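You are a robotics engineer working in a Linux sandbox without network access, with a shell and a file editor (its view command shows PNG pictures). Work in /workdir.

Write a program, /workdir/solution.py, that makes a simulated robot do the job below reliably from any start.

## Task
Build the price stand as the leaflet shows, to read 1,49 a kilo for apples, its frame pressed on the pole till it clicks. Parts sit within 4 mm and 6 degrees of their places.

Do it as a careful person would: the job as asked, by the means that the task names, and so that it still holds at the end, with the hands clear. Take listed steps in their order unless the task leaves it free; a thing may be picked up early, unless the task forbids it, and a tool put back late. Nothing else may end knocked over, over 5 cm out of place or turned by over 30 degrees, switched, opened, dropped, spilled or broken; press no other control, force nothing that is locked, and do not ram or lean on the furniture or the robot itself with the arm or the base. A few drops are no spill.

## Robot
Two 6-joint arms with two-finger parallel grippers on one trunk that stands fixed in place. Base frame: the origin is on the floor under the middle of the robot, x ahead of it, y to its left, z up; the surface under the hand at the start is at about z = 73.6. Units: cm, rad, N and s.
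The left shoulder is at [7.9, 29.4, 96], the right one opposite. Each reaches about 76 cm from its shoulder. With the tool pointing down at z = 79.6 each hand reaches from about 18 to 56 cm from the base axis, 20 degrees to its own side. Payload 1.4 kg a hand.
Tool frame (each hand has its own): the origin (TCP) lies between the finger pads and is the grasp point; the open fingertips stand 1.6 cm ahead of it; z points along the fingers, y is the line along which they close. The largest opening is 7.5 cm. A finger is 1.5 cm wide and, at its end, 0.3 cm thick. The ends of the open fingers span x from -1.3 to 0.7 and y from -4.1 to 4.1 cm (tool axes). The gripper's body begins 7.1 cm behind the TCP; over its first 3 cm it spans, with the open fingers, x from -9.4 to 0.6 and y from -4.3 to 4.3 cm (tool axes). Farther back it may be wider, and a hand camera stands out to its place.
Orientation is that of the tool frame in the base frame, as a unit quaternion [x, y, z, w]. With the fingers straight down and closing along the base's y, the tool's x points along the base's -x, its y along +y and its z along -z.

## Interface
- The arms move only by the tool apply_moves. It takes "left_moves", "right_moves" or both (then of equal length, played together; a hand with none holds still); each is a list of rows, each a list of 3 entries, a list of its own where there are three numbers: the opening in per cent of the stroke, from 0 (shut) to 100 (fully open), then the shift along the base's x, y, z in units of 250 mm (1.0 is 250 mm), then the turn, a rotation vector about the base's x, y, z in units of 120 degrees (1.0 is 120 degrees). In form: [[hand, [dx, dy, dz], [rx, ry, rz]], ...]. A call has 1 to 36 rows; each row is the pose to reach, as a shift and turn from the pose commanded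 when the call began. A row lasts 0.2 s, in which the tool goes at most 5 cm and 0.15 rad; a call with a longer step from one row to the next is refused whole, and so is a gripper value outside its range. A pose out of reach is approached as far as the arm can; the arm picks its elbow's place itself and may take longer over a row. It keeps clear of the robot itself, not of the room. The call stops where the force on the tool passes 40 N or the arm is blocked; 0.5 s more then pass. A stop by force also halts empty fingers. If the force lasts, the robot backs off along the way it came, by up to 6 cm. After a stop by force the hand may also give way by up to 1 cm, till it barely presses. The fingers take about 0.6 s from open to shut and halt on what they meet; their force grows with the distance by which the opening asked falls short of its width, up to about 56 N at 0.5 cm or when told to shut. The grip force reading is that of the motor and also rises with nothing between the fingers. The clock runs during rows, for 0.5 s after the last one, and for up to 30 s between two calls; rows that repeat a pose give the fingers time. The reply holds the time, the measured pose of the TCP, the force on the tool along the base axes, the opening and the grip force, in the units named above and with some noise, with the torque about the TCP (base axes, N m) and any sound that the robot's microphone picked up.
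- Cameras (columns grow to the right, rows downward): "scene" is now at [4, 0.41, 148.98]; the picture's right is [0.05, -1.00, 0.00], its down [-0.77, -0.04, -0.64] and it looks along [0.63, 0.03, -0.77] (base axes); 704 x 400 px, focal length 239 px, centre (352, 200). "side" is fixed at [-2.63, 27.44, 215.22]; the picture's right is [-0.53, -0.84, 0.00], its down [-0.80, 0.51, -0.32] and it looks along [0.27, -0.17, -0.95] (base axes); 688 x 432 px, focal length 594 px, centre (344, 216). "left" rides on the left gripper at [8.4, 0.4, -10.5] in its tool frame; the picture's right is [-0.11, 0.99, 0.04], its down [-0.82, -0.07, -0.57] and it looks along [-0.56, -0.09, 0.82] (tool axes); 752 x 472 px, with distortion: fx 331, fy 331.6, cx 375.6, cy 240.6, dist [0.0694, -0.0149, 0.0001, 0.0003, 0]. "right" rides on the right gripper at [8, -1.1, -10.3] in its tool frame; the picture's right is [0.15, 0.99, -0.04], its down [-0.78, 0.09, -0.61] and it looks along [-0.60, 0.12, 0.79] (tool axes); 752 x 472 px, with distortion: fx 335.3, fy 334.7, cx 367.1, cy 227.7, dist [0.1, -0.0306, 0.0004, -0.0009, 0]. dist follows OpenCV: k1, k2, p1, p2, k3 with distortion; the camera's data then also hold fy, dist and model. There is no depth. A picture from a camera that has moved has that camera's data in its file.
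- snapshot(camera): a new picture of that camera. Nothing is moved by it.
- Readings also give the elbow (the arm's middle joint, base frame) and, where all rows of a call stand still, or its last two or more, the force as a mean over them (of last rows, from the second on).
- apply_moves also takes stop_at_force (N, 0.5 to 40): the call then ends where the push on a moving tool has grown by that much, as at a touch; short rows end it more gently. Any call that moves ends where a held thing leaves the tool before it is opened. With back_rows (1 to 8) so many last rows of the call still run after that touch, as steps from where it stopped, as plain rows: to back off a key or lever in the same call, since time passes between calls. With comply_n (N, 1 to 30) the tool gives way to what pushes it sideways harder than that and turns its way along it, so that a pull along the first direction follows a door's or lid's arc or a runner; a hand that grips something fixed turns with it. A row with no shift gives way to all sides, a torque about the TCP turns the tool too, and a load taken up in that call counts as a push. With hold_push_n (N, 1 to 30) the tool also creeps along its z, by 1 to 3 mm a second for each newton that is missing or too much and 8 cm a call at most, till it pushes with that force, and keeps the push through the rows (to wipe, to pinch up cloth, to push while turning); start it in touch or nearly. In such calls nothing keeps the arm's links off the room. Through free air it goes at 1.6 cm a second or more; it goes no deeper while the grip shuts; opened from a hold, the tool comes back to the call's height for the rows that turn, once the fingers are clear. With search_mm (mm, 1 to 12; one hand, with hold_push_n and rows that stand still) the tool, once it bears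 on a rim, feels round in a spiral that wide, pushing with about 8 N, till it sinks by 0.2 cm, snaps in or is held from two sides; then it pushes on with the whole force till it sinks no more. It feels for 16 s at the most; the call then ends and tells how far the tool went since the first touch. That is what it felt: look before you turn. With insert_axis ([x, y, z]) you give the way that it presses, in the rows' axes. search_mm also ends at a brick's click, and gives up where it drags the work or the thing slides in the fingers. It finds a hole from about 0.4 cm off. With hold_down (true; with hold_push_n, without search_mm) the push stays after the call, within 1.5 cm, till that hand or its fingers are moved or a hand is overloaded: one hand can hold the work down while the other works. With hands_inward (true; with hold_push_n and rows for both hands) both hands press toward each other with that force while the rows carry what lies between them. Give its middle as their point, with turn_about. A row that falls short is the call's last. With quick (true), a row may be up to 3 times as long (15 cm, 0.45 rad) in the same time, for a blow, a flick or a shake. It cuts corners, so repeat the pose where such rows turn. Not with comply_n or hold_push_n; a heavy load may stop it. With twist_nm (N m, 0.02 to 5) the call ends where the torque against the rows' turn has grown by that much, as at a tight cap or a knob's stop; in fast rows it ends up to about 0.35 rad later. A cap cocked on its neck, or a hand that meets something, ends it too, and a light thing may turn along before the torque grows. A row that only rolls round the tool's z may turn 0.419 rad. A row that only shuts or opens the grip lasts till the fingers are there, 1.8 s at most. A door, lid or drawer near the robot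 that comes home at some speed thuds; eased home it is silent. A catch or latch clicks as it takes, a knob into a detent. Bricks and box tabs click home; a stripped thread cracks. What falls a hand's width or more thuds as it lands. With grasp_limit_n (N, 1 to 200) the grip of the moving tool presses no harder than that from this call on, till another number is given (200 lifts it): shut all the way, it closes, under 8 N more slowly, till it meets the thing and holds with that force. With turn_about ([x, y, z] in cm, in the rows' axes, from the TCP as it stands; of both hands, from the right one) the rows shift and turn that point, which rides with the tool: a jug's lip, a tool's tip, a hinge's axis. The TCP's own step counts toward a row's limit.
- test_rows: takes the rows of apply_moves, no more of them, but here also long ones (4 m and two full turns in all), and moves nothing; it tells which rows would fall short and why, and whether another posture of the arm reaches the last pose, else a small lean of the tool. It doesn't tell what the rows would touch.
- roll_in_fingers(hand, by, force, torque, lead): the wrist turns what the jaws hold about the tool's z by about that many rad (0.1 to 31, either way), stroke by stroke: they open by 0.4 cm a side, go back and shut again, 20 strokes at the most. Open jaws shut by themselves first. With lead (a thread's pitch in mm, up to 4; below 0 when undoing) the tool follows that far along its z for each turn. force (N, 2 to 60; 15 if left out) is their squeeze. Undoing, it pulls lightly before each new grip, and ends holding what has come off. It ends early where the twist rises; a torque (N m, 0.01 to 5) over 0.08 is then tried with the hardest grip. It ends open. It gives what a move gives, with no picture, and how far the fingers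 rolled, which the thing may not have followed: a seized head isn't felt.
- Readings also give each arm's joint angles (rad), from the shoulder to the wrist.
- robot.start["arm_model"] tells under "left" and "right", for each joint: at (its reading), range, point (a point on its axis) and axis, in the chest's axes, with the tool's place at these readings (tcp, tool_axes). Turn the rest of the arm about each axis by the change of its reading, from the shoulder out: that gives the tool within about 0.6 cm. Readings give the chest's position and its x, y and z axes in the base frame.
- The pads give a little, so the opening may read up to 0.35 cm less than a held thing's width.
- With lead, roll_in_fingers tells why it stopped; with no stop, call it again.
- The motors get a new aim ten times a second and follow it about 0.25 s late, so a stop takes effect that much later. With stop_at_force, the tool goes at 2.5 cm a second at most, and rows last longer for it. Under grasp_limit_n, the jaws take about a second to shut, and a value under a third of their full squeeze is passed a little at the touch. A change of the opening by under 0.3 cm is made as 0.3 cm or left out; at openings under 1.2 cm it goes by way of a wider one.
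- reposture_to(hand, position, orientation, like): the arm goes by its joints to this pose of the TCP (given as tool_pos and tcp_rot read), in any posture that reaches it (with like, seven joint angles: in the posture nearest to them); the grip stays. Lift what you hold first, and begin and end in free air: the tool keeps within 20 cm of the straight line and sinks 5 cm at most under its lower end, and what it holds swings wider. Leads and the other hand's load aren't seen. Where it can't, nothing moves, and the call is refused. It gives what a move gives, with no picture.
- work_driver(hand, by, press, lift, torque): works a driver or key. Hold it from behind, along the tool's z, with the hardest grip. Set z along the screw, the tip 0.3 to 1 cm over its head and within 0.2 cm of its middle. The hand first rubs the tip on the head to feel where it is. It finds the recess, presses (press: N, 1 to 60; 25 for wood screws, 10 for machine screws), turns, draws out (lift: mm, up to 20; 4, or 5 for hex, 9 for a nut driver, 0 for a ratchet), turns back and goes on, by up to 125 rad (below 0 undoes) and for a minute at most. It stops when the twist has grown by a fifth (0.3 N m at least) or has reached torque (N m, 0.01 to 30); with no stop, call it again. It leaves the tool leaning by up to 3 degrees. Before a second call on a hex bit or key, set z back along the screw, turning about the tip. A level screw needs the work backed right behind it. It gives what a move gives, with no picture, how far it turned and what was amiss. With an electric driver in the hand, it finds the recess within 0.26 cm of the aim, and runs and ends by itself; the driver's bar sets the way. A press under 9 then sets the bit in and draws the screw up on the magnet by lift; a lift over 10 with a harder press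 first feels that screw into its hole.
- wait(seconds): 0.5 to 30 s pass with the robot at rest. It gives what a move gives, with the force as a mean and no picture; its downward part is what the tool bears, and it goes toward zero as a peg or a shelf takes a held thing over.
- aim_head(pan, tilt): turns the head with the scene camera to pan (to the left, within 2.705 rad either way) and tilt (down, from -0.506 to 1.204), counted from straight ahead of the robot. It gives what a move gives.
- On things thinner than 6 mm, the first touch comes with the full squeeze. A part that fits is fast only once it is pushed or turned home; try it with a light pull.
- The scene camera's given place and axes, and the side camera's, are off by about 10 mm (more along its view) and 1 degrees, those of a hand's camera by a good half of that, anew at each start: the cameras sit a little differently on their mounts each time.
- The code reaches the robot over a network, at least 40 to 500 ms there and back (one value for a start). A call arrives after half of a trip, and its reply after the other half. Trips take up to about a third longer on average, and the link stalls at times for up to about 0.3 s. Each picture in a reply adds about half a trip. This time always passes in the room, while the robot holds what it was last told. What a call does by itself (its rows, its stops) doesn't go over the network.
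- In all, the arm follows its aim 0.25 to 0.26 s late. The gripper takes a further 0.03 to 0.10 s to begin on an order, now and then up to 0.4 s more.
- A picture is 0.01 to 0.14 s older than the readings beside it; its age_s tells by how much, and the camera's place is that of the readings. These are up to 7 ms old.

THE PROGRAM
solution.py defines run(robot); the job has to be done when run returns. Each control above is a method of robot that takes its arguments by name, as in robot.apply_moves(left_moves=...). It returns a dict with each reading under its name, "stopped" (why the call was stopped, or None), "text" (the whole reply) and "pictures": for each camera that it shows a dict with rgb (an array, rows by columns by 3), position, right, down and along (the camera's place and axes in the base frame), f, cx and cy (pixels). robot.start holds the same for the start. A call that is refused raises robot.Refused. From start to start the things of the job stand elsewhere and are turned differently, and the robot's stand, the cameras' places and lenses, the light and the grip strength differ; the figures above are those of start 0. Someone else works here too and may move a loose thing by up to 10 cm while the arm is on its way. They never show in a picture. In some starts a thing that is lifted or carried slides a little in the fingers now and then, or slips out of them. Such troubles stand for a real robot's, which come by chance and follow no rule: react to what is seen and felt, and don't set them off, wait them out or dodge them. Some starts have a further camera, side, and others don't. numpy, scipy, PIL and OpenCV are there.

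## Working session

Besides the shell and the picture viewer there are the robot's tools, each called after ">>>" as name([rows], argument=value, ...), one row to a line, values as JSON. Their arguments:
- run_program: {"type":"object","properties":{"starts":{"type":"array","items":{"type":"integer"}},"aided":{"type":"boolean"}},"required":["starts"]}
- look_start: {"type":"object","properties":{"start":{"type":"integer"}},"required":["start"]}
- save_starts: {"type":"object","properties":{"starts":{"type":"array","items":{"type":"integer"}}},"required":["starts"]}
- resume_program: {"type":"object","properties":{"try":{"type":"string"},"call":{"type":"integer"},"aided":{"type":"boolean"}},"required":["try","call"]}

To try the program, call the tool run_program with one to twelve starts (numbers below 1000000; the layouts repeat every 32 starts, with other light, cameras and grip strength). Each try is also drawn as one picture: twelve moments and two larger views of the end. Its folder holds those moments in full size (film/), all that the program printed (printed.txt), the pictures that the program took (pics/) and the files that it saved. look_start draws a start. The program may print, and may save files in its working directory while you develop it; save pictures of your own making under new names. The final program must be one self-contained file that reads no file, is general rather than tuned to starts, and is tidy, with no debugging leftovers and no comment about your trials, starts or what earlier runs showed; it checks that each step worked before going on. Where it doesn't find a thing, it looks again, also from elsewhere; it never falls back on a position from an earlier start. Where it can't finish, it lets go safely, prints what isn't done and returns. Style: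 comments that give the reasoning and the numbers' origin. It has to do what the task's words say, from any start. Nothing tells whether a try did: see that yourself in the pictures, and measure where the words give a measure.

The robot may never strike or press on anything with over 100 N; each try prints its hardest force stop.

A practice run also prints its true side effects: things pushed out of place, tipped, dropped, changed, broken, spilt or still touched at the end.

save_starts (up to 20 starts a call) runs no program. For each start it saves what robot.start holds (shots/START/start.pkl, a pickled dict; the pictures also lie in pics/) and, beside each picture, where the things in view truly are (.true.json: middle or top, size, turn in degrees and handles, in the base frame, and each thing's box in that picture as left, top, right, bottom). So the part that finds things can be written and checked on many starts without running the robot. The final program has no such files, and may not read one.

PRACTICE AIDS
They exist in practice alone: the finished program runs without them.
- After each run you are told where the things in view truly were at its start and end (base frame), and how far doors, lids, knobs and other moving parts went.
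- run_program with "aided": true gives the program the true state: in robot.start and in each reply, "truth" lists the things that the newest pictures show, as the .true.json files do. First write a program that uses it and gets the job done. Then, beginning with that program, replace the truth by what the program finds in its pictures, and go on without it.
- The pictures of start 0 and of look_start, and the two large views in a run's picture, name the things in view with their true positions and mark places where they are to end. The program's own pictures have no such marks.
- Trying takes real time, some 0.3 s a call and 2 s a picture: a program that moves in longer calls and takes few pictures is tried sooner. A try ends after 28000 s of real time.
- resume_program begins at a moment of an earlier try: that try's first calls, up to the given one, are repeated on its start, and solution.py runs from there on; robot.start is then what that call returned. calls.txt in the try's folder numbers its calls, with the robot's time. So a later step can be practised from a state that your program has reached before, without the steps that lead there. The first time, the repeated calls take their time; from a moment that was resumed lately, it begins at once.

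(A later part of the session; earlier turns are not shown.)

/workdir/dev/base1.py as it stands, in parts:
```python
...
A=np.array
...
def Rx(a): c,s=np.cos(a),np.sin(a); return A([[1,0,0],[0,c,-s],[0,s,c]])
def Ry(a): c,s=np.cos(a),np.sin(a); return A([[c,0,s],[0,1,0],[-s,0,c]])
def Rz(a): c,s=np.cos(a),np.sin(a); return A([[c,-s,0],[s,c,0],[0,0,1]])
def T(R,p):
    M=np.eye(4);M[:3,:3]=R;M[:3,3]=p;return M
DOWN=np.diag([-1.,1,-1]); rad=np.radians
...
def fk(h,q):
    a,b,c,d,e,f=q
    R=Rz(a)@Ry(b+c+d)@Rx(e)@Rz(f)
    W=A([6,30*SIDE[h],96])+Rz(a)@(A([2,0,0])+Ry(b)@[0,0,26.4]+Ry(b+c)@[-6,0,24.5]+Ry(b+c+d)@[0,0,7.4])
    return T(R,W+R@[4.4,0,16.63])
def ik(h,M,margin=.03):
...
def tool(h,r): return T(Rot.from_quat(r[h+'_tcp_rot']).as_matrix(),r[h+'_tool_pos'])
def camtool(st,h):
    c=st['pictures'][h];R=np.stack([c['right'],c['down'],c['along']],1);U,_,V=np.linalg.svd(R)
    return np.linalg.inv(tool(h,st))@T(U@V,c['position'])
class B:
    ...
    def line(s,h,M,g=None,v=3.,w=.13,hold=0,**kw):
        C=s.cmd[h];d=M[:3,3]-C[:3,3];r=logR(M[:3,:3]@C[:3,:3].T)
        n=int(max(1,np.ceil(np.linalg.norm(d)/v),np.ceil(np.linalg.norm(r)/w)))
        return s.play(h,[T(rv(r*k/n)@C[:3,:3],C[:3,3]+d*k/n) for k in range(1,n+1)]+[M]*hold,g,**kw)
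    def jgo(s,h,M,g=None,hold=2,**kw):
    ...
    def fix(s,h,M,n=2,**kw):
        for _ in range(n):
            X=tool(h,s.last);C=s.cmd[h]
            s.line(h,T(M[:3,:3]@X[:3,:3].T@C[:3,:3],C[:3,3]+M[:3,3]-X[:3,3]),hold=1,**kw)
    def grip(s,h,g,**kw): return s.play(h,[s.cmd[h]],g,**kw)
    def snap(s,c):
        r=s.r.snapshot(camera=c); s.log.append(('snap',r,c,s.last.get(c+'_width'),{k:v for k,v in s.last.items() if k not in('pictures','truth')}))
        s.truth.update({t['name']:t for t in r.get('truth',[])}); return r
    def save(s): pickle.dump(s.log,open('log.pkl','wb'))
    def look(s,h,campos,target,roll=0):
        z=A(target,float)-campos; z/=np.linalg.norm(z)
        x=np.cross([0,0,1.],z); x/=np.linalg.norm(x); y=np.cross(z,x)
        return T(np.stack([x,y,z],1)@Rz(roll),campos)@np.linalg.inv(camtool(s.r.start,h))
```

>>> run_program(starts=[7], aided=true)

```text
start 7: the program ran to its end; ended at 74 s after 53 calls; force stops 0; side effects: none; picture: runs/007_start7/film.png
truly, at the start (base frame, cm): price stand foot middle [56.3, -3.2, 74.9], turned 160.0 degrees; square pole middle [45.7, 19.9, 78.3], turned -124.0 degrees; figure one tile middle [50.1, -32.7, 77.0], turned -84.0 degrees; figure four tile middle [57.5, -31.7, 77.0], turned -83.0 degrees; figure nine tile middle [48.5, -19.2, 77.0], turned -83.0 degrees; kilo tile middle [55.7, -18.3, 77.0], turned -83.0 degrees; apple card middle [55.4, 30.2, 80.2], turned -116.0 degrees; price frame middle [39.4, -4.4, 74.4], turned 82.0 degrees; parts board middle [50.4, 29.5, 74.9], turned -116.0 degrees; figure seven tile middle [49.4, -25.9, 77.0], turned -83.0 degrees; tile rack middle [53.0, -25.5, 74.7], turned -83.0 degrees; figure six tile middle [56.6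, -25.0, 77.0], turned -83.0 degrees
truly, at the end (base frame, cm): price stand foot middle [56.3, -3.2, 74.9], turned 160.0 degrees; square pole middle [45.7, 19.9, 78.3], turned -124.0 degrees; figure one tile middle [50.1, -32.7, 77.0], turned -84.0 degrees; figure four tile middle [57.5, -31.7, 77.0], turned -83.0 degrees; figure nine tile middle [48.5, -19.2, 77.0], turned -83.0 degrees; kilo tile middle [55.7, -18.3, 77.0], turned -83.0 degrees; apple card middle [55.4, 30.2, 80.2], turned -116.0 degrees; price frame middle [30.4, -3.8, 74.4], turned 88.0 degrees; figure seven tile middle [49.4, -25.9, 77.0], turned -83.0 degrees; figure six tile middle [56.6, -25.0, 77.0], turned -83.0 degrees; tile rack middle [53.0, -25.5, 74.7], turned -83.0 degrees; leaflet middle [75.4, -3.9, 86.6], turned -91.0 degrees; parts board middle [50.4, 29.5, 74.9], turned -116.0 degrees
] [-1.3 -1.4 -0.6] F [-2.8, -3.2, -0.2] w 7.5 None t 26.0
-135 45
right go [26.68 -5.57 83.89] err [-0.12 -0.12 -0.56] [-0.5  2.  -0.7] F [1.3, 1.1, 0.3] w 7.5 None t 28.7
-135 70
right go [29.78 -2.48 84.64] err [-0.42  0.12  0.78] [ 1.1 -0.1  1.1] F [-3.8, -3.8, 2.0] w 7.5 None t 31.1
-100 45
right go [28.37 -7.38 83.89] err [-0.08 -0.23 -0.5 ] [-1.9  0.9 -0.4] F [1.4, 2.1, 0.4] w 7.5 None t 34.0
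-100 70
right go [29.13 -3.08 84.64] err [-0.    0.05  0.27] [1.7 0.1 0.4] F [-2.6, -2.9, 0.2] w 7.5 None t 36.4
-65 45
right go [30.79 -7.9  83.89] err [-0.18 -0.29 -0.72] [-2.1  0.9 -0.4] F [1.2, 1.4, -0.1] w 7.5 None t 39.4
-65 70
right go [28.94 -3.93 84.64] err [ 0.52 -0.58  1.1 ] [ 1.3 -1.1 -1.3] F [-1.2, -7.5, 5.4] w 7.5 None t 41.8
right go [ 30. -40.  98.] err [-0.03 -0.41 -1.18] [-0.5  1.9  1.1] F [-0.1, -0.1, -2.2] w 7.5 None t 46.5
[-0.34203727  0.49219104  2.18796995 -1.10936466  0.96695966 -1.57079633]
left go [ 42.   0. 100.] err [-0.15 -0.84 -2.57] [ 1.2  3.2 -0.8] F [0.4, -0.3, -1.9] w 0.0 None t 48.7
{'name': 'price frame', 'centre': [30.4, -3.8, 74.4], 'size': [17.8, 2.1, 7.0], 'yaw': 88.0, 'tilt': 90, 'foot_top_z': [73.3, 75.4]}
-170 45
right go [26.34 -3.12 83.89] err [-0.21  0.41  1.07] [1.  0.4 1. ] F [-0.9, -0.8, 1.6] w 7.5 None t 53.0
-170 70
SHORT ['row 3 (row 3: the arm would meet the other arm; short by 0.3 cm and 0.035 rad)'] None
right go [29.85 -2.13 84.6 ] err [0. 0. 0.] [0. 0. 0.] F [-1.8, -3.1, -0.3] w 7.5 None t 54.8
-135 45
right go [26.68 -5.57 83.89] err [-0.43 -0.61 -0.86] [-4.2  2.3 -0.6] F [1.9, 1.7, 0.3] w 7.5 None t 57.5
-135 70
SHORT ['row 4 (row 4: the arm would meet the other arm; short by 0.7 cm and 0.087 rad)'] None
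right go [28.83 -2.94 84.47] err [0. 0. 0.] [0. 0. 0.] F [-2.1, -3.7, 0.4] w 7.5 None t 59.5
-100 45
right go [28.37 -7.38 83.89] err [-0.14 -0.33 -0.74] [-3.5  1.5 -0.1] F [2.1, 3.0, -0.7] w 7.5 None t 62.4
-100 70
SHORT ['row 4 (row 4: the arm would meet the other arm; short by 0.6 cm and 0.07 rad)'] None
right go [29.01 -3.73 84.57] err [0. 0. 0.] [0. 0. 0.] F [-2.4, -3.1, -0.5] w 7.5 None t 64.4
-65 45
right go [30.79 -7.9  83.89] err [-0.17 -0.31 -0.91] [-3.8 -0.  -1.2] F [2.3, 2.9, -1.1] w 7.5 None t 67.1
-65 70
SHORT ['row 4 (row 4: the arm would meet the other arm; short by 1.2 cm and 0.105 rad)'] None
right go [29.15 -4.87 84.06] err [0. 0. 0.] [0. 0. 0.] F [-2.3, -2.8, -0.5] w 7.5 None t 69.1
right go [ 30. -40.  98.] err [ 0.33  0.21 -1.24] [1.6 3.2 0.2] F [0.4, -0.2, -1.7] w 7.5 None t 73.8
```

```bash
cd /workdir; head -16 runs/007_start7/printed.txt; cat > dev/mont.py <<'E'
import sys
from PIL import Image,ImageDraw
# mont.py out cols scale files...
out,cols,sc=sys.argv[1],int(sys.argv[2]),float(sys.argv[3]);fs=sys.argv[4:]
w,h=int(752*sc),int(472*sc)
W=Image.new('RGB',(w*cols,h*((len(fs)+cols-1)//cols)))
for i,f in enumerate(fs):
    im=Image.open(f).convert('RGB')
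    if 'scene' not in f and 'side' not in f: im=im.rotate(180)
    im=im.resize((w,h),Image.LANCZOS);ImageDraw.Draw(im).text((2,2),f.split('/')[-1],fill=(255,0,255))
    W.paste(im,((i%cols)*w,(i//cols)*h))
W.save(out)
E
python3 dev/mont.py pics/m.png 2 1 $(ls runs/007_start7/pics/*left.png | sed -n 2,7p)
```

```text
NO IK left [41.2  0.9 86.4]
left go [41.16  0.91 78.4 ] err [-0.39  0.88  0.41] [ 1.1  0.3 -1.7] F [-3.0, 2.7, 0.7] w 7.5 None t 3.4
SHORT ['row 1 (row 1: joint 6 at its end (1 is at the shoulder); short by 0.4 cm and 0.017 rad)'] None
left go [41.29  1.33 78.71] err [0. 0. 0.] [0. 0. 0.] F [-2.3, 2.4, 0.7] w 7.5 None t 4.4
left go [41.16  0.91 78.4 ] err [ 0.08 -0.14 -0.05] [-0.2  0.   0.3] F [-2.8, 2.9, 0.1] w 7.5 None t 5.6
left go [41.07  1.04 75.35] err [ 0.8  -0.78  0.7 ] [-1.3 -1.1  0.6] F [0.6, -0.2, 1.8] w 7.5 None t 7.3
left go [40.36  1.69 74.6 ] err [ 0.88 -1.02  0.86] [-1.7 -1.5  0.9] F [-0.1, 0.5, 1.8] w 7.5 None t 8.5
left go [40.27  1.93 74.44] err [ 0.93 -1.12  0.78] [-2.  -1.6  1.2] F [-0.9, 0.2, 0.3] w 7.5 None t 9.7
left go [40.27  1.93 74.44] err [ 0.88 -1.13  0.78] [-2.  -1.5  1. ] F [-0.4, 0.5, 0.6] w 0.0 None t 11.4
left go [41.16  0.91 90.4 ] err [ 0.55 -0.5  -2.53] [0.2 0.6 0.1] F [0.8, -0.5, -1.4] w 0.0 None t 14.3
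[-0.37130015  0.55675441  2.30953448 -0.9989477   0.4827828  -1.42988408]
left go [46.  2. 90.] err [ 0.17 -0.93 -2.03] [-0.   3.5 -0.3] F [2.4, -1.4, -2.5] w 0.0 None t 18.5
{'name': 'price frame', 'centre': [30.4, -3.8, 74.4], 'size': [17.8, 2.1, 7.0], 'yaw': 88.0, 'tilt': 90, 'foot_top_z': [73.3, 75.4]}
-170 45
right go [26.34 -3.12 83.89] err [-0.62 -0.87 -0.77] [-3.   2.5  0.2] F [1.5, 1.7, -0.9] w 7.5 None t 23.6
-170 70
```

View /workdir/pics/m.png

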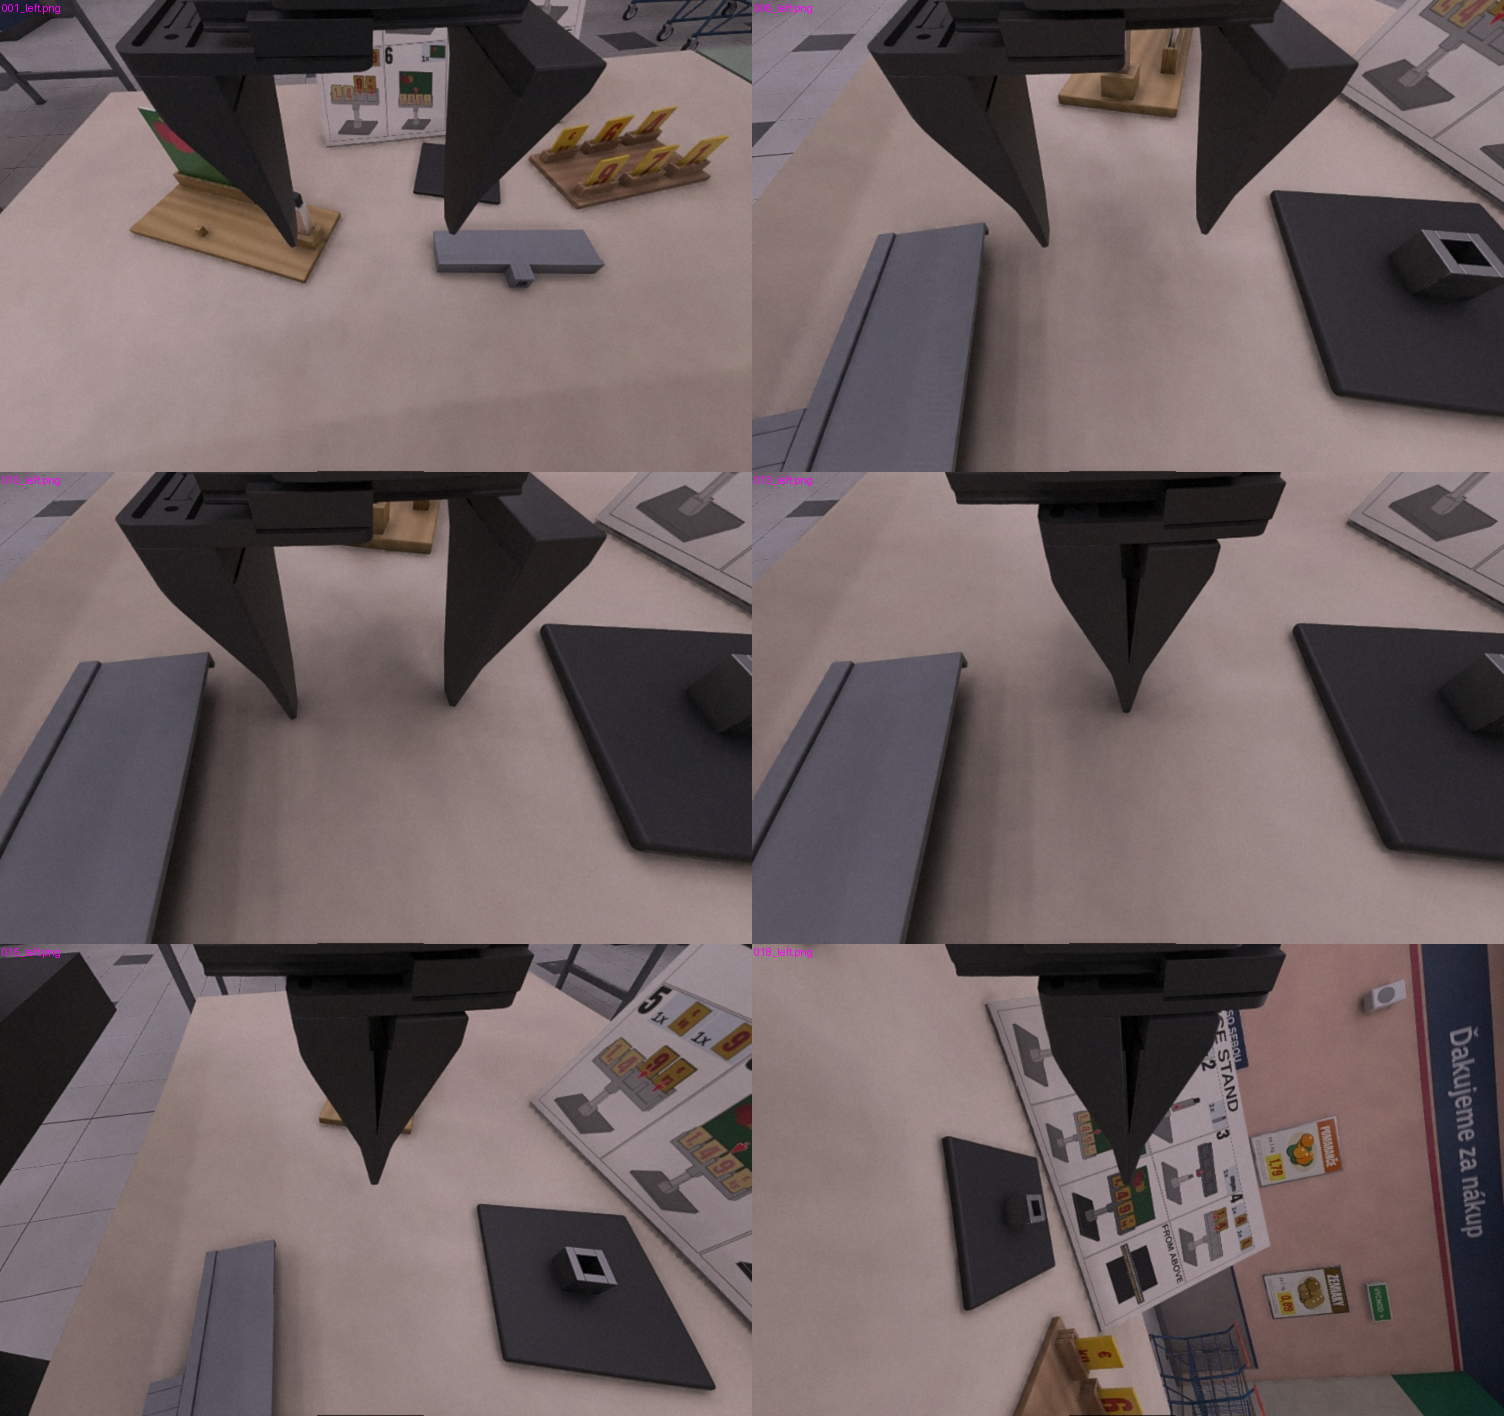

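```bash
cd /workdir; cat dev/base1.py > solution.py; cat >> solution.py <<'E'
def run(robot):
    b=B(robot)
    for it in range(2):
        f=b.truth['price frame'];c=A(f['centre']);y=rad(f['yaw'])
        ax=A([np.cos(y),np.sin(y),0]);up=A([np.sin(y),-np.cos(y),0])
        p=c+ax*6.5+up*1.0
        R=Rz(y-np.pi)@DOWN
        b.jgo('left',T(R,p+[0,0,8]));b.snap('left')
    b.line('left',T(R,p+[0,0,4]));b.fix('left',T(R,p+[0,0,4]));b.snap('left')
    M=T(R,p+[0,0,.9]);b.fix('left',M,3);b.snap('left')
    b.grip('left',0);b.snap('left')
    b.line('left',T(R,p+[0,0,16]),v=2);b.snap('left')
    for yaw,pitch,P in ((-50,-80,[44,2,90]),(-20,-80,[55,2,90])):
        M=T(Rz(rad(yaw))@Ry(rad(pitch))@Rz(-np.pi/2)@DOWN,P);print(ik('left',M));b.jgo('left',M);b.snap('left');b.snap('scene')
        tg=b.truth['price frame']['centre'];print(b.truth['price frame'])
        for az in(-150,-120,-90,-60):
            for el in (5,25,45,65):
                d=A([np.cos(rad(az))*np.cos(rad(el)),np.sin(rad(az))*np.cos(rad(el)),np.sin(rad(el))])
                M=b.look('right',tg+21*d,tg)
                C=M@camtool(robot.start,'right');M=C@T(Rx(rad(-20)),[0,0,0])@np.linalg.inv(camtool(robot.start,'right'))
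                if ik('right',M) is not None and M[2,3]>82:
                    print(az,el);b.jgo('right',M,quiet=True); b.snap('right')
        b.jgo('right',T(DOWN,[30,-40,98]))
    b.save()
E
```

```text
(no output)
```

>>> run_program(starts=[7], aided=true)

```text
start 7: the program ran to its end; ended at 93 s after 70 calls; force stops 0; side effects: price frame is still touched; picture: runs/008_start7/film.png
truly, at the start (base frame, cm): price stand foot middle [56.3, -3.2, 74.9], turned 160.0 degrees; square pole middle [45.7, 19.9, 78.3], turned -124.0 degrees; figure one tile middle [50.1, -32.7, 77.0], turned -84.0 degrees; figure four tile middle [57.5, -31.7, 77.0], turned -83.0 degrees; figure nine tile middle [48.5, -19.2, 77.0], turned -83.0 degrees; kilo tile middle [55.7, -18.3, 77.0], turned -83.0 degrees; apple card middle [55.4, 30.2, 80.2], turned -116.0 degrees; price frame middle [39.4, -4.4, 74.4], turned 82.0 degrees; parts board middle [50.4, 29.5, 74.9], turned -116.0 degrees; figure seven tile middle [49.4, -25.9, 77.0], turned -83.0 degrees; tile rack middle [53.0, -25.5, 74.7], turned -83.0 degrees; figure six tile middle [56.6, -25.0, 77.0], turned -83.0 degrees
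truly, at the end (base frame, cm): price stand foot middle [56.3, -3.2, 74.9], turned 160.0 degrees; square pole middle [45.7, 19.9, 78.3], turned -124.0 degrees; figure one tile middle [50.1, -32.7, 77.0], turned -84.0 degrees; figure four tile middle [57.5, -31.7, 77.0], turned -83.0 degrees; figure nine tile middle [48.5, -19.2, 77.0], turned -83.0 degrees; kilo tile middle [55.7, -18.3, 77.0], turned -83.0 degrees; apple card middle [55.4, 30.2, 80.2], turned -116.0 degrees; price frame middle [50.2, -2.9, 89.2], turned 44.0 degrees; leaflet middle [75.4, -3.9, 86.6], turned -91.0 degrees; figure six tile middle [56.6, -25.0, 77.0], turned -83.0 degrees; parts board middle [50.4, 29.5, 74.9], turned -116.0 degrees; figure seven tile middle [49.4, -25.9, 77.0], turned -83.0 degrees; tile rack middle [53.0, -25.5, 74.7], turned -83.0 degrees
left go [41.29  1.9  82.4 ] err [-0.1   0.71  0.86] [ 0.5 -0.4  1.4] F [-3.7, 3.7, 0.3] w 7.5 None t 3.9
left go [41.29  1.9  82.4 ] err [-0.09  0.71  0.86] [ 0.5 -0.4  1.4] F [-2.9, 3.5, 0.5] w 7.5 None t 5.7
left go [41.29  1.9  78.4 ] err [0.31 0.3  1.3 ] [ 0.2 -0.7  1.2] F [-0.9, 0.4, 0.2] w 7.5 None t 7.2
left go [40.99  1.6  77.1 ] err [0.78 0.25 1.43] [-0.2 -1.5  1.7] F [-0.1, -1.3, 1.2] w 7.5 None t 8.4
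left go [40.51  1.64 76.97] err [0.9  0.18 1.3 ] [-0.5 -1.8  1.2] F [0.6, 0.7, 0.8] w 7.5 None t 9.5
left go [40.4   1.72 74.  ] err [0.56 0.39 1.27] [ 0.  -1.1  0.8] F [-0.4, -0.2, 1.3] w 7.5 None t 11.1
left go [40.73  1.51 74.03] err [0.39 0.45 1.22] [ 0.2 -0.6  0.3] F [-1.7, 1.4, 1.3] w 7.5 None t 12.2
left go [40.91  1.45 74.08] err [0.23 0.51 1.17] [ 0.3 -0.2  0.1] F [-3.0, 2.6, 0.7] w 7.5 None t 13.4
left go [40.91  1.45 74.08] err [0.32 0.43 1.15] [ 0.2 -0.3  0.1] F [-0.5, 1.0, 0.8] w 5.03 None t 15.4
left go [41.29  1.9  90.4 ] err [ 0.09  0.31 -2.38] [ 1.1  1.4 -0.2] F [1.0, -0.2, -2.5] w 5.03 None t 18.3
[-0.64894351  0.55580856  2.54308262 -1.34919459  0.22026578  1.61028594]
left go [44.  2. 90.] err [-0.36  0.07 -2.38] [2.1 3.8 0.3] F [0.6, -2.2, -4.3] w 5.03 None t 22.6
{'name': 'price frame', 'centre': [38.4, -2.7, 86.0], 'size': [17.8, 2.1, 7.0], 'yaw': 39.0, 'tilt': 16, 'foot_top_z': [82.2, 89.8]}
-150 5
-150 25
-150 45
-150 65
-120 5
-120 25
-120 45
-120 65
-90 5
-90 25
-90 45
-90 65
-60 25
-60 45
-60 65
right go [ 30. -40.  98.] err [ 0.17  0.5  -0.27] [1.4 0.9 1. ] F [2.8, -0.6, 1.2] w 7.5 None t 66.9
[-0.69065716  0.76103048  2.02423068 -1.02946529 -0.33619518  1.50913774]
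left go [55.  2. 90.] err [-0.15  0.43  0.57] [ 0.7 -0.4 -1. ] F [-2.0, 1.7, 1.0] w 5.03 None t 69.0
{'name': 'price frame', 'centre': [50.4, -2.8, 89.3], 'size': [17.8, 2.1, 7.0], 'yaw': 44.0, 'tilt': 7, 'foot_top_z': [85.4, 93.2]}
-150 5
-150 25
SHORT ['row 1 (row 1: the arm would meet the other arm; short by 1.4 cm and 0.122 rad)'] None
-150 45
SHORT ['row 1 (row 1: the arm would meet the other arm; short by 3.2 cm and 0.122 rad)'] None
-120 5
-120 25
-120 45
-90 5
-90 25
right go [ 30. -40.  98.] err [0.96 0.81 1.56] [ 1.6 -4.6  0.2] F [2.2, -0.8, 2.2] w 7.5 None t 92.4
```

```bash
cd /workdir; python3 dev/mont.py pics/m.png 4 0.6 $(ls runs/008_start7/pics/*right.png | sed -n 2,25p)
```

```text
(no output)
```

View /workdir/pics/m.png

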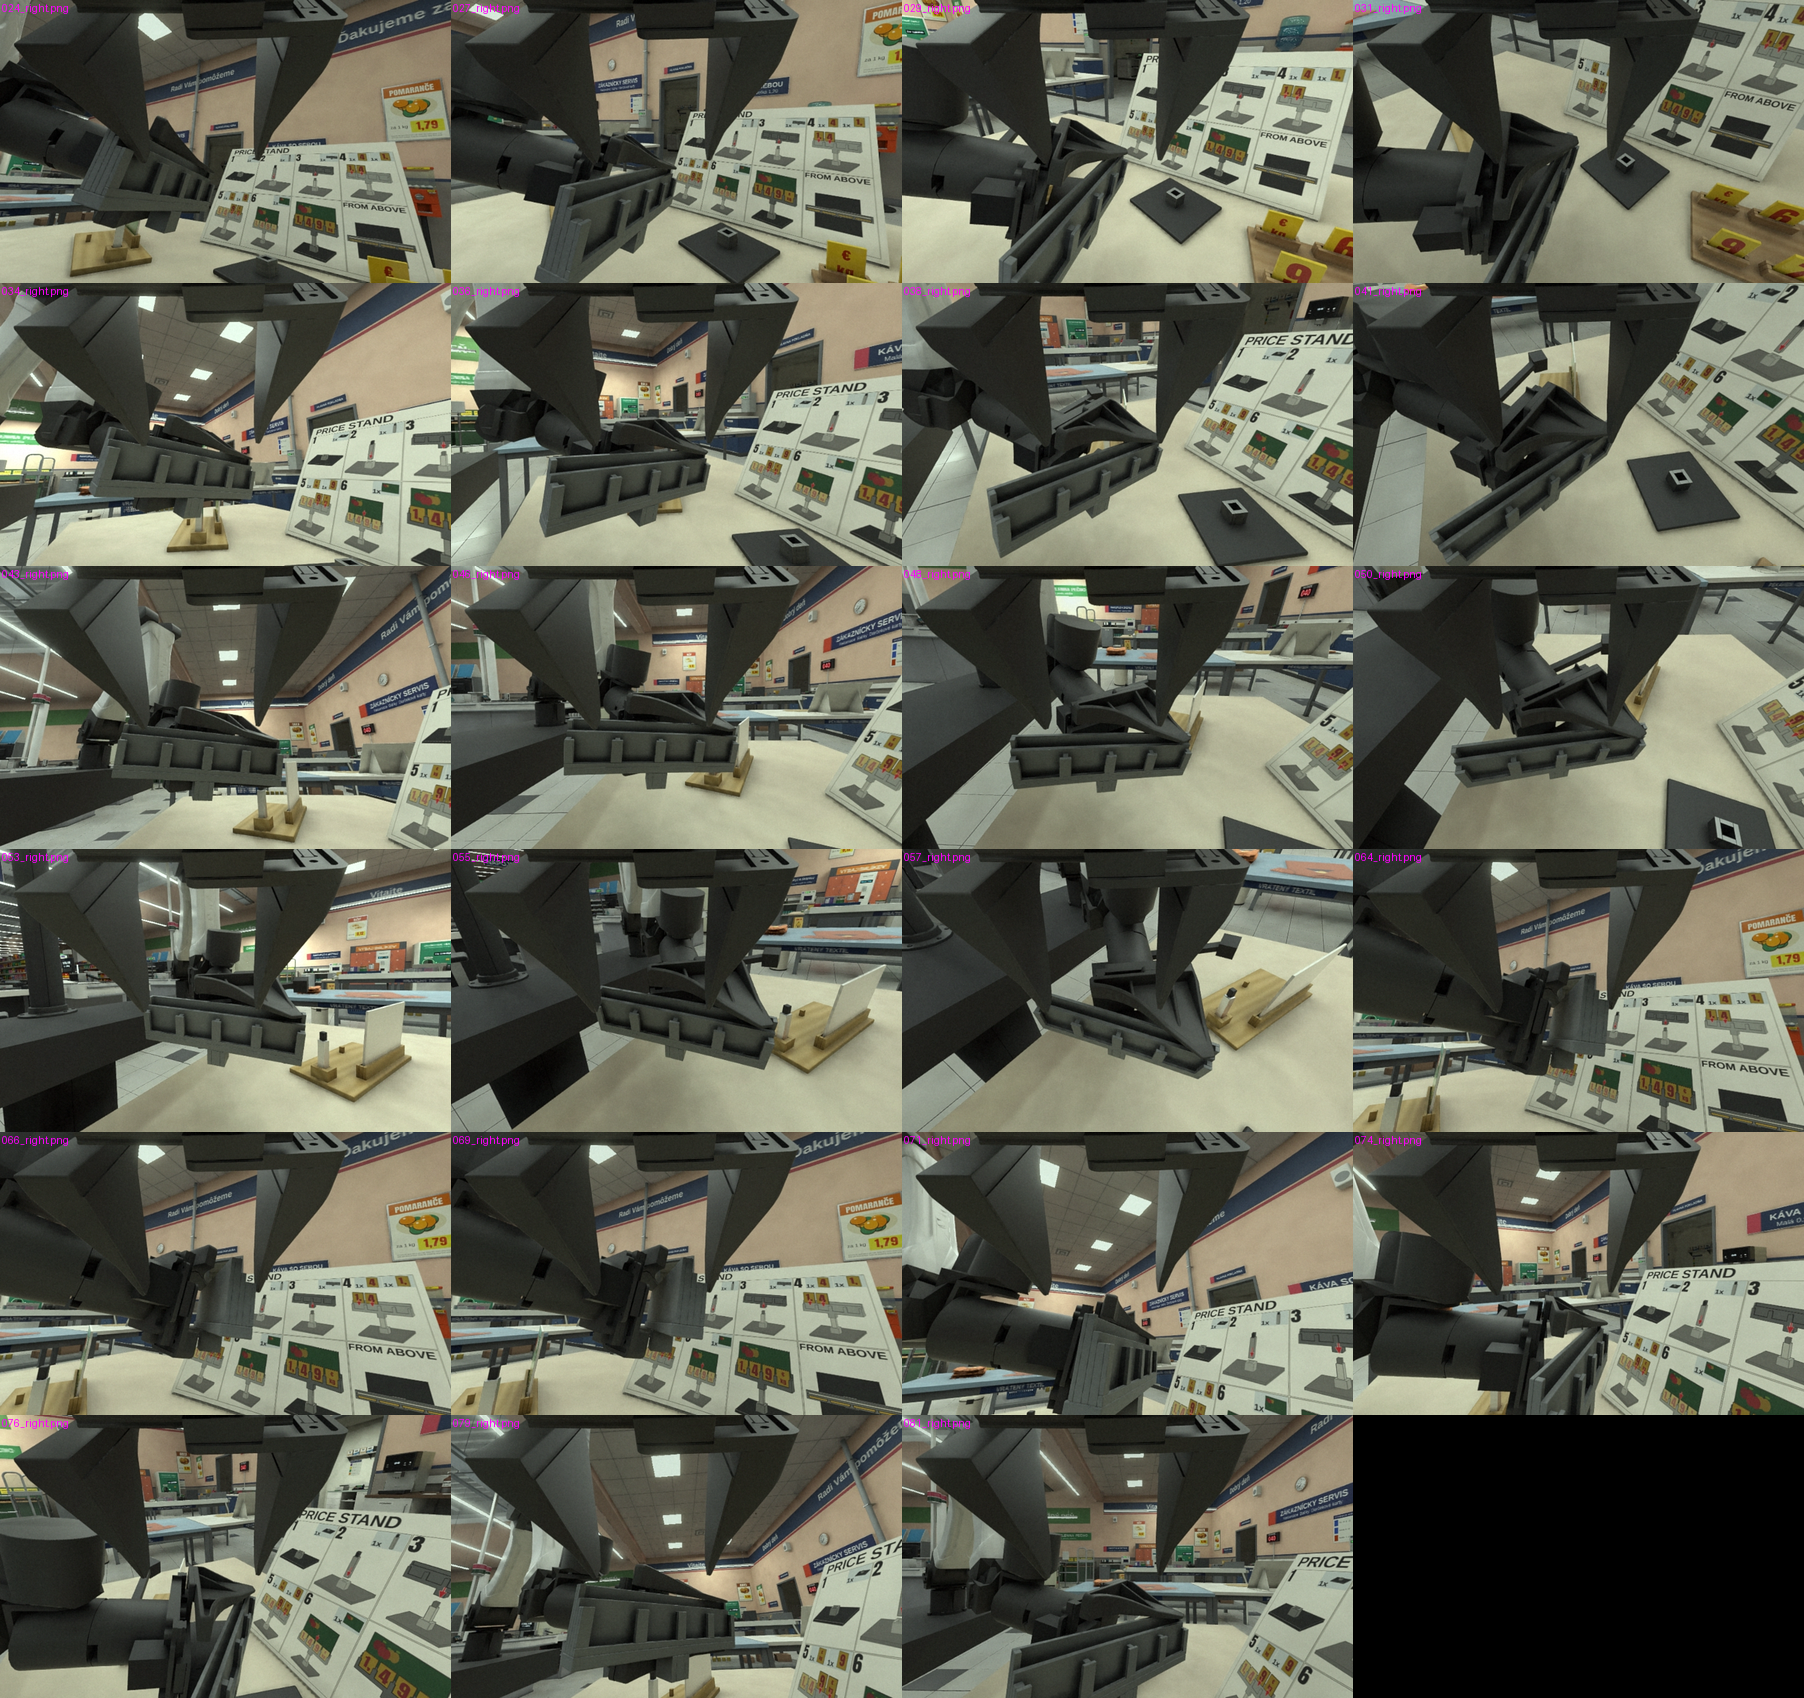

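```bash
cd /workdir; cat > dev/crop.py <<'E'
import sys,numpy as np
from PIL import Image,ImageDraw
def crop(f,box,sc,gamma=.6,rot=True):
    im=Image.open(f).convert('RGB')
    if rot: im=im.rotate(180)
    im=im.crop(box).resize((int((box[2]-box[0])*sc),int((box[3]-box[1])*sc)),Image.BICUBIC)
    a=np.asarray(im)/255.;return Image.fromarray((255*np.clip(a*1.6,0,1)**gamma).astype('uint8'))
E
python3 - <<'E'
import sys;sys.path.insert(0,'dev')
from crop import *
p='runs/008_start7/pics/'
W=Image.new('RGB',(1600,1250))
W.paste(crop(p+'048_right.png',(170,250,490,390),5,.8),(0,0))
W.paste(crop(p+'027_right.png',(130,280,390,472),2.8,.8),(0,700))
W.paste(crop(p+'041_right.png',(110,300,330,470),3.2,.8),(800,700))
W.save('pics/m.png')
E
```

```text
(no output)
```

View /workdir/pics/m.png

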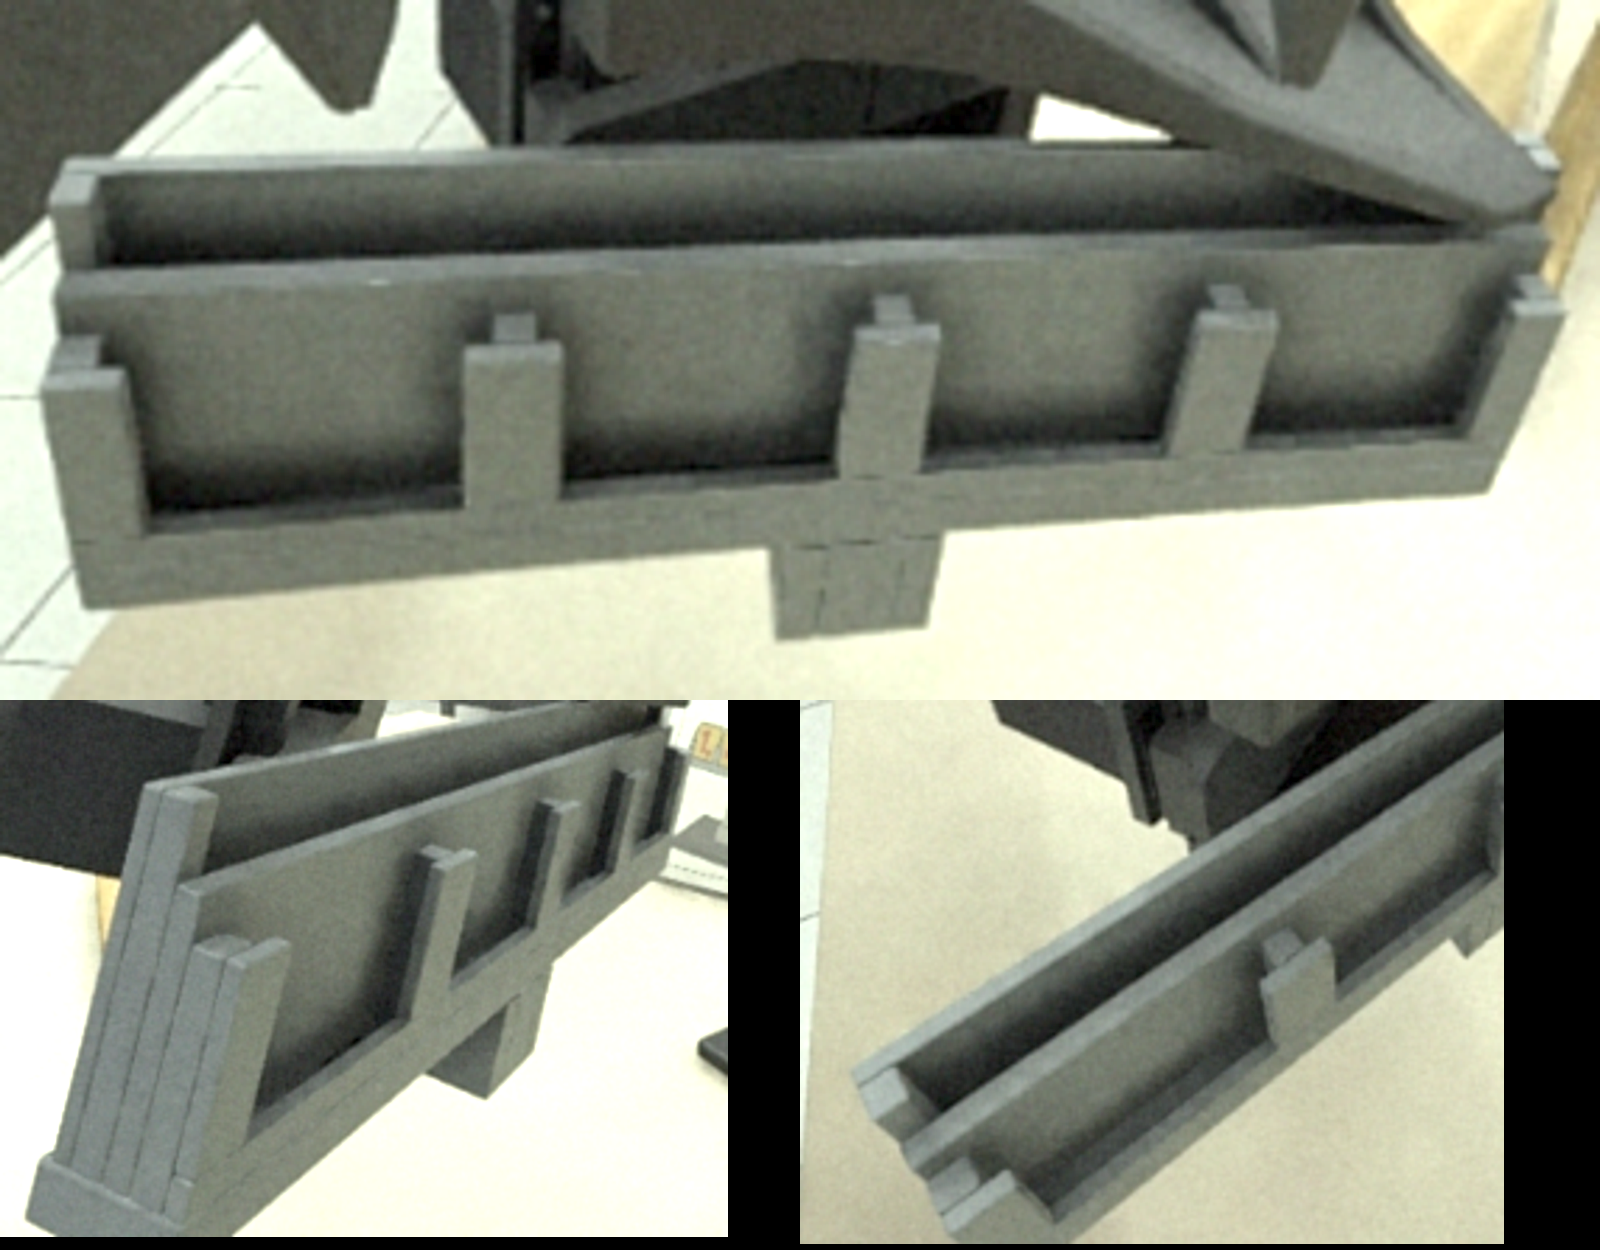

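```bash
cd /workdir; cat dev/base1.py > solution.py; cat >> solution.py <<'E'
def run(robot):
    b=B(robot);h='left'
    M=T(Rz(rad(-30))@DOWN,[36,9,86]);b.jgo(h,M);q0=ik(h,M)
    def goq(q,hold=1):
        b.line(h,fk(h,q),hold=hold,quiet=True)
        return ik(h,tool(h,b.last),-1)
    for j in range(6):
        out=[]
        for d in list(np.arange(0,.09,.02))+list(np.arange(.08,-.09,-.01))+list(np.arange(-.08,.001,.01)):
            q=q0.copy();q[j]+=d;m=goq(q);out.append((d,m[j]-q0[j]))
            if abs(d*100-round(d*25)*4)<.01: b.snap(h)
        print(j,' '.join(f'{1000*a:.0f}:{1000*c:.1f}' for a,c in out))
    b.save()
E
```

```text
(no output)
```

>>> run_program(starts=[0])

```text
start 0: the program ran to its end; ended at 191 s after 253 calls; force stops 0; side effects: none; picture: runs/009_start0/film.png
truly, at the start (base frame, cm): price stand foot middle [42.3, 10.0, 75.1], turned -28.0 degrees; square pole middle [40.8, 26.0, 78.7], turned -90.0 degrees; figure one tile middle [43.0, -27.5, 77.4], turned -76.0 degrees; figure four tile middle [50.2, -25.8, 77.4], turned -76.0 degrees; figure nine tile middle [39.7, -14.1, 77.4], turned -76.0 degrees; kilo tile middle [48.1, -11.6, 77.4], turned -85.0 degrees; apple card middle [44.3, 40.0, 80.6], turned -87.0 degrees; price frame middle [35.9, 45.5, 75.6], turned -48.0 degrees; parts board middle [40.2, 36.9, 75.2], turned -87.0 degrees; leaflet middle [66.5, 15.3, 86.9], turned -84.0 degrees; figure seven tile middle [41.3, -20.8, 77.4], turned -76.0 degrees; tile rack middle [45.0, -19.9, 74.9], turned -76.0 degrees; figure six tile middle [48.6, -19.0, 77.4], turned -76.0 degrees
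truly, at the end (base frame, cm): price stand foot middle [42.3, 10.0, 75.1], turned -28.0 degrees; square pole middle [40.8, 26.0, 78.7], turned -90.0 degrees; figure one tile middle [43.0, -27.5, 77.4], turned -76.0 degrees; figure four tile middle [50.2, -25.8, 77.4], turned -76.0 degrees; figure nine tile middle [39.7, -14.1, 77.4], turned -76.0 degrees; kilo tile middle [48.1, -11.6, 77.4], turned -85.0 degrees; apple card middle [44.3, 40.0, 80.6], turned -87.0 degrees; price frame middle [35.9, 45.5, 75.6], turned -48.0 degrees; leaflet middle [66.5, 15.3, 86.9], turned -84.0 degrees; figure seven tile middle [41.3, -20.8, 77.4], turned -76.0 degrees; figure six tile middle [48.6, -19.0, 77.4], turned -76.0 degrees; parts board middle [40.2, 36.9, 75.2], turned -87.0 degrees; tile rack middle [45.0, -19.9, 74.9], turned -76.0 degrees
left go [36.  9. 86.] err [-0.77  0.55  0.46] [0.7 1.3 1.2] F [-3.3, 2.5, -0.3] w 7.51 None t 1.8
0 0:3.5 20:8.9 40:30.7 60:51.3 80:71.2 80:71.2 70:69.9 60:65.8 50:57.8 40:50.6 30:38.5 20:27.1 10:17.4 0:6.5 -10:-3.0 -20:-13.4 -30:-22.2 -40:-33.4 -50:-41.7 -60:-51.6 -70:-62.2 -80:-71.1 -80:-71.1 -70:-70.2 -60:-66.2 -50:-61.3 -40:-49.6 -30:-37.2 -20:-30.2 -10:-18.4 -0:-10.4
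1 0:-14.1 20:-5.2 40:17.7 60:35.0 80:55.7 80:56.9 70:57.2 60:55.1 50:55.5 40:55.1 30:54.5 20:53.6 10:47.2 0:25.6 -10:19.3 -20:10.4 -30:3.8 -40:-6.6 -50:-16.6 -60:-18.3 -70:-35.9 -80:-43.6 -80:-43.6 -70:-43.8 -60:-43.9 -50:-43.2 -40:-41.4 -30:-41.5 -20:-38.7 -10:-26.5 -0:-24.2
2 0:7.9 20:9.7 40:33.5 60:43.3 80:67.2 80:67.2 70:68.8 60:66.7 50:58.7 40:60.1 30:43.6 20:33.7 10:23.8 0:16.8 -10:2.7 -20:-5.2 -30:-19.1 -40:-25.3 -50:-37.8 -60:-42.9 -70:-48.3 -80:-66.0 -80:-63.4 -70:-62.3 -60:-65.0 -50:-64.4 -40:-55.5 -30:-40.0 -20:-41.7 -10:-20.6 -0:-12.2
3 0:12.0 20:14.4 40:17.5 60:35.3 80:55.6 80:53.0 70:55.4 60:53.5 50:50.7 40:51.7 30:51.2 20:48.7 10:35.5 0:25.5 -10:15.8 -20:13.3 -30:1.8 -40:-8.1 -50:-25.5 -60:-34.5 -70:-36.8 -80:-54.5 -80:-54.5 -70:-55.7 -60:-54.7 -50:-55.0 -40:-52.6 -30:-47.7 -20:-48.1 -10:-35.1 -0:-17.6
4 0:1.4 20:5.1 40:15.9 60:36.9 80:55.9 80:58.5 70:55.9 60:55.9 50:53.3 40:52.1 30:47.0 20:39.5 10:30.6 0:19.8 -10:4.6 -20:0.2 -30:-11.8 -40:-20.7 -50:-33.3 -60:-39.6 -70:-49.7 -80:-60.5 -80:-60.5 -70:-60.5 -60:-58.6 -50:-58.7 -40:-56.0 -30:-56.0 -20:-42.7 -10:-32.6 -0:-24.4
5 0:-10.8 20:6.9 40:26.2 60:46.4 80:65.0 80:65.0 70:64.9 60:62.9 50:62.9 40:54.3 30:48.5 20:29.8 10:20.9 0:13.8 -10:7.6 -20:-9.4 -30:-15.7 -40:-24.8 -50:-28.8 -60:-44.9 -70:-57.1 -80:-65.6 -80:-67.4 -70:-65.3 -60:-64.7 -50:-61.6 -40:-61.3 -30:-47.7 -20:-38.3 -10:-25.8 -0:-15.4
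```

```bash
cd /workdir; cat > dev/fing0.py <<'E'
exec(open('dev/base1.py').read())
from PIL import Image,ImageDraw
L=pickle.load(open('runs/007_start7/log.pkl','rb'))
S=[l for l in L if l[0]=='snap' and l[2]=='left']
def und(p):
    K=A([[p['f'],0,p['cx']],[0,p['fy'],p['cy']],[0,0,1]]);return cv2.undistort(p['rgb'],K,p['dist'])
W=Image.new('RGB',(1650,1500))
for i,k in enumerate((2,3)):
    im=und(S[k][1]['pictures']['left'])
    im=(255*np.clip(im/255.*2,0,1)**.7).astype('uint8')
    x0,y0=120,215
    c=Image.fromarray(im).crop((x0,y0,x0+550,y0+250)).resize((1650,750),Image.BICUBIC);d=ImageDraw.Draw(c)
    for x in range(150,670,50): d.line([((x-x0+.5)*3,0),((x-x0+.5)*3,750)],fill=(0,120,255));d.text(((x-x0)*3+4,2),str(x),fill=(0,0,255))
    for y in range(250,470,50): d.line([(0,(y-y0+.5)*3),(1650,(y-y0+.5)*3)],fill=(0,120,255));d.text((2,(y-y0)*3+2),str(y),fill=(0,0,255))
    W.paste(c,(0,750*i))
W.save('pics/m.png');p=S[2][1]['pictures']['left'];print({k:v for k,v in p.items() if k!='rgb'},camtool(L[0][1],'left'))
E
python3 dev/fing0.py
```

```text
{'position': array([38.77, -7.62, 85.41]), 'right': array([-0.9695,  0.2444, -0.0155]), 'down': array([0.1877, 0.7824, 0.5938]), 'along': array([ 0.1574,  0.5728, -0.8044]), 'f': 289.7, 'cx': 382.7, 'cy': 242.7, 'fy': 290.0, 'dist': array([ 0.0862, -0.0244, -0.0002,  0.0003,  0.    ]), 'model': 'radial', 'age_s': 0.031} [[ -0.11142367  -0.79688221  -0.59377058   8.73362939]
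 [  0.99366517  -0.08053701  -0.07837929   1.30141233]
 [  0.01463855  -0.59874246   0.80080783 -10.11833206]
 [  0.           0.           0.           1.        ]]
```

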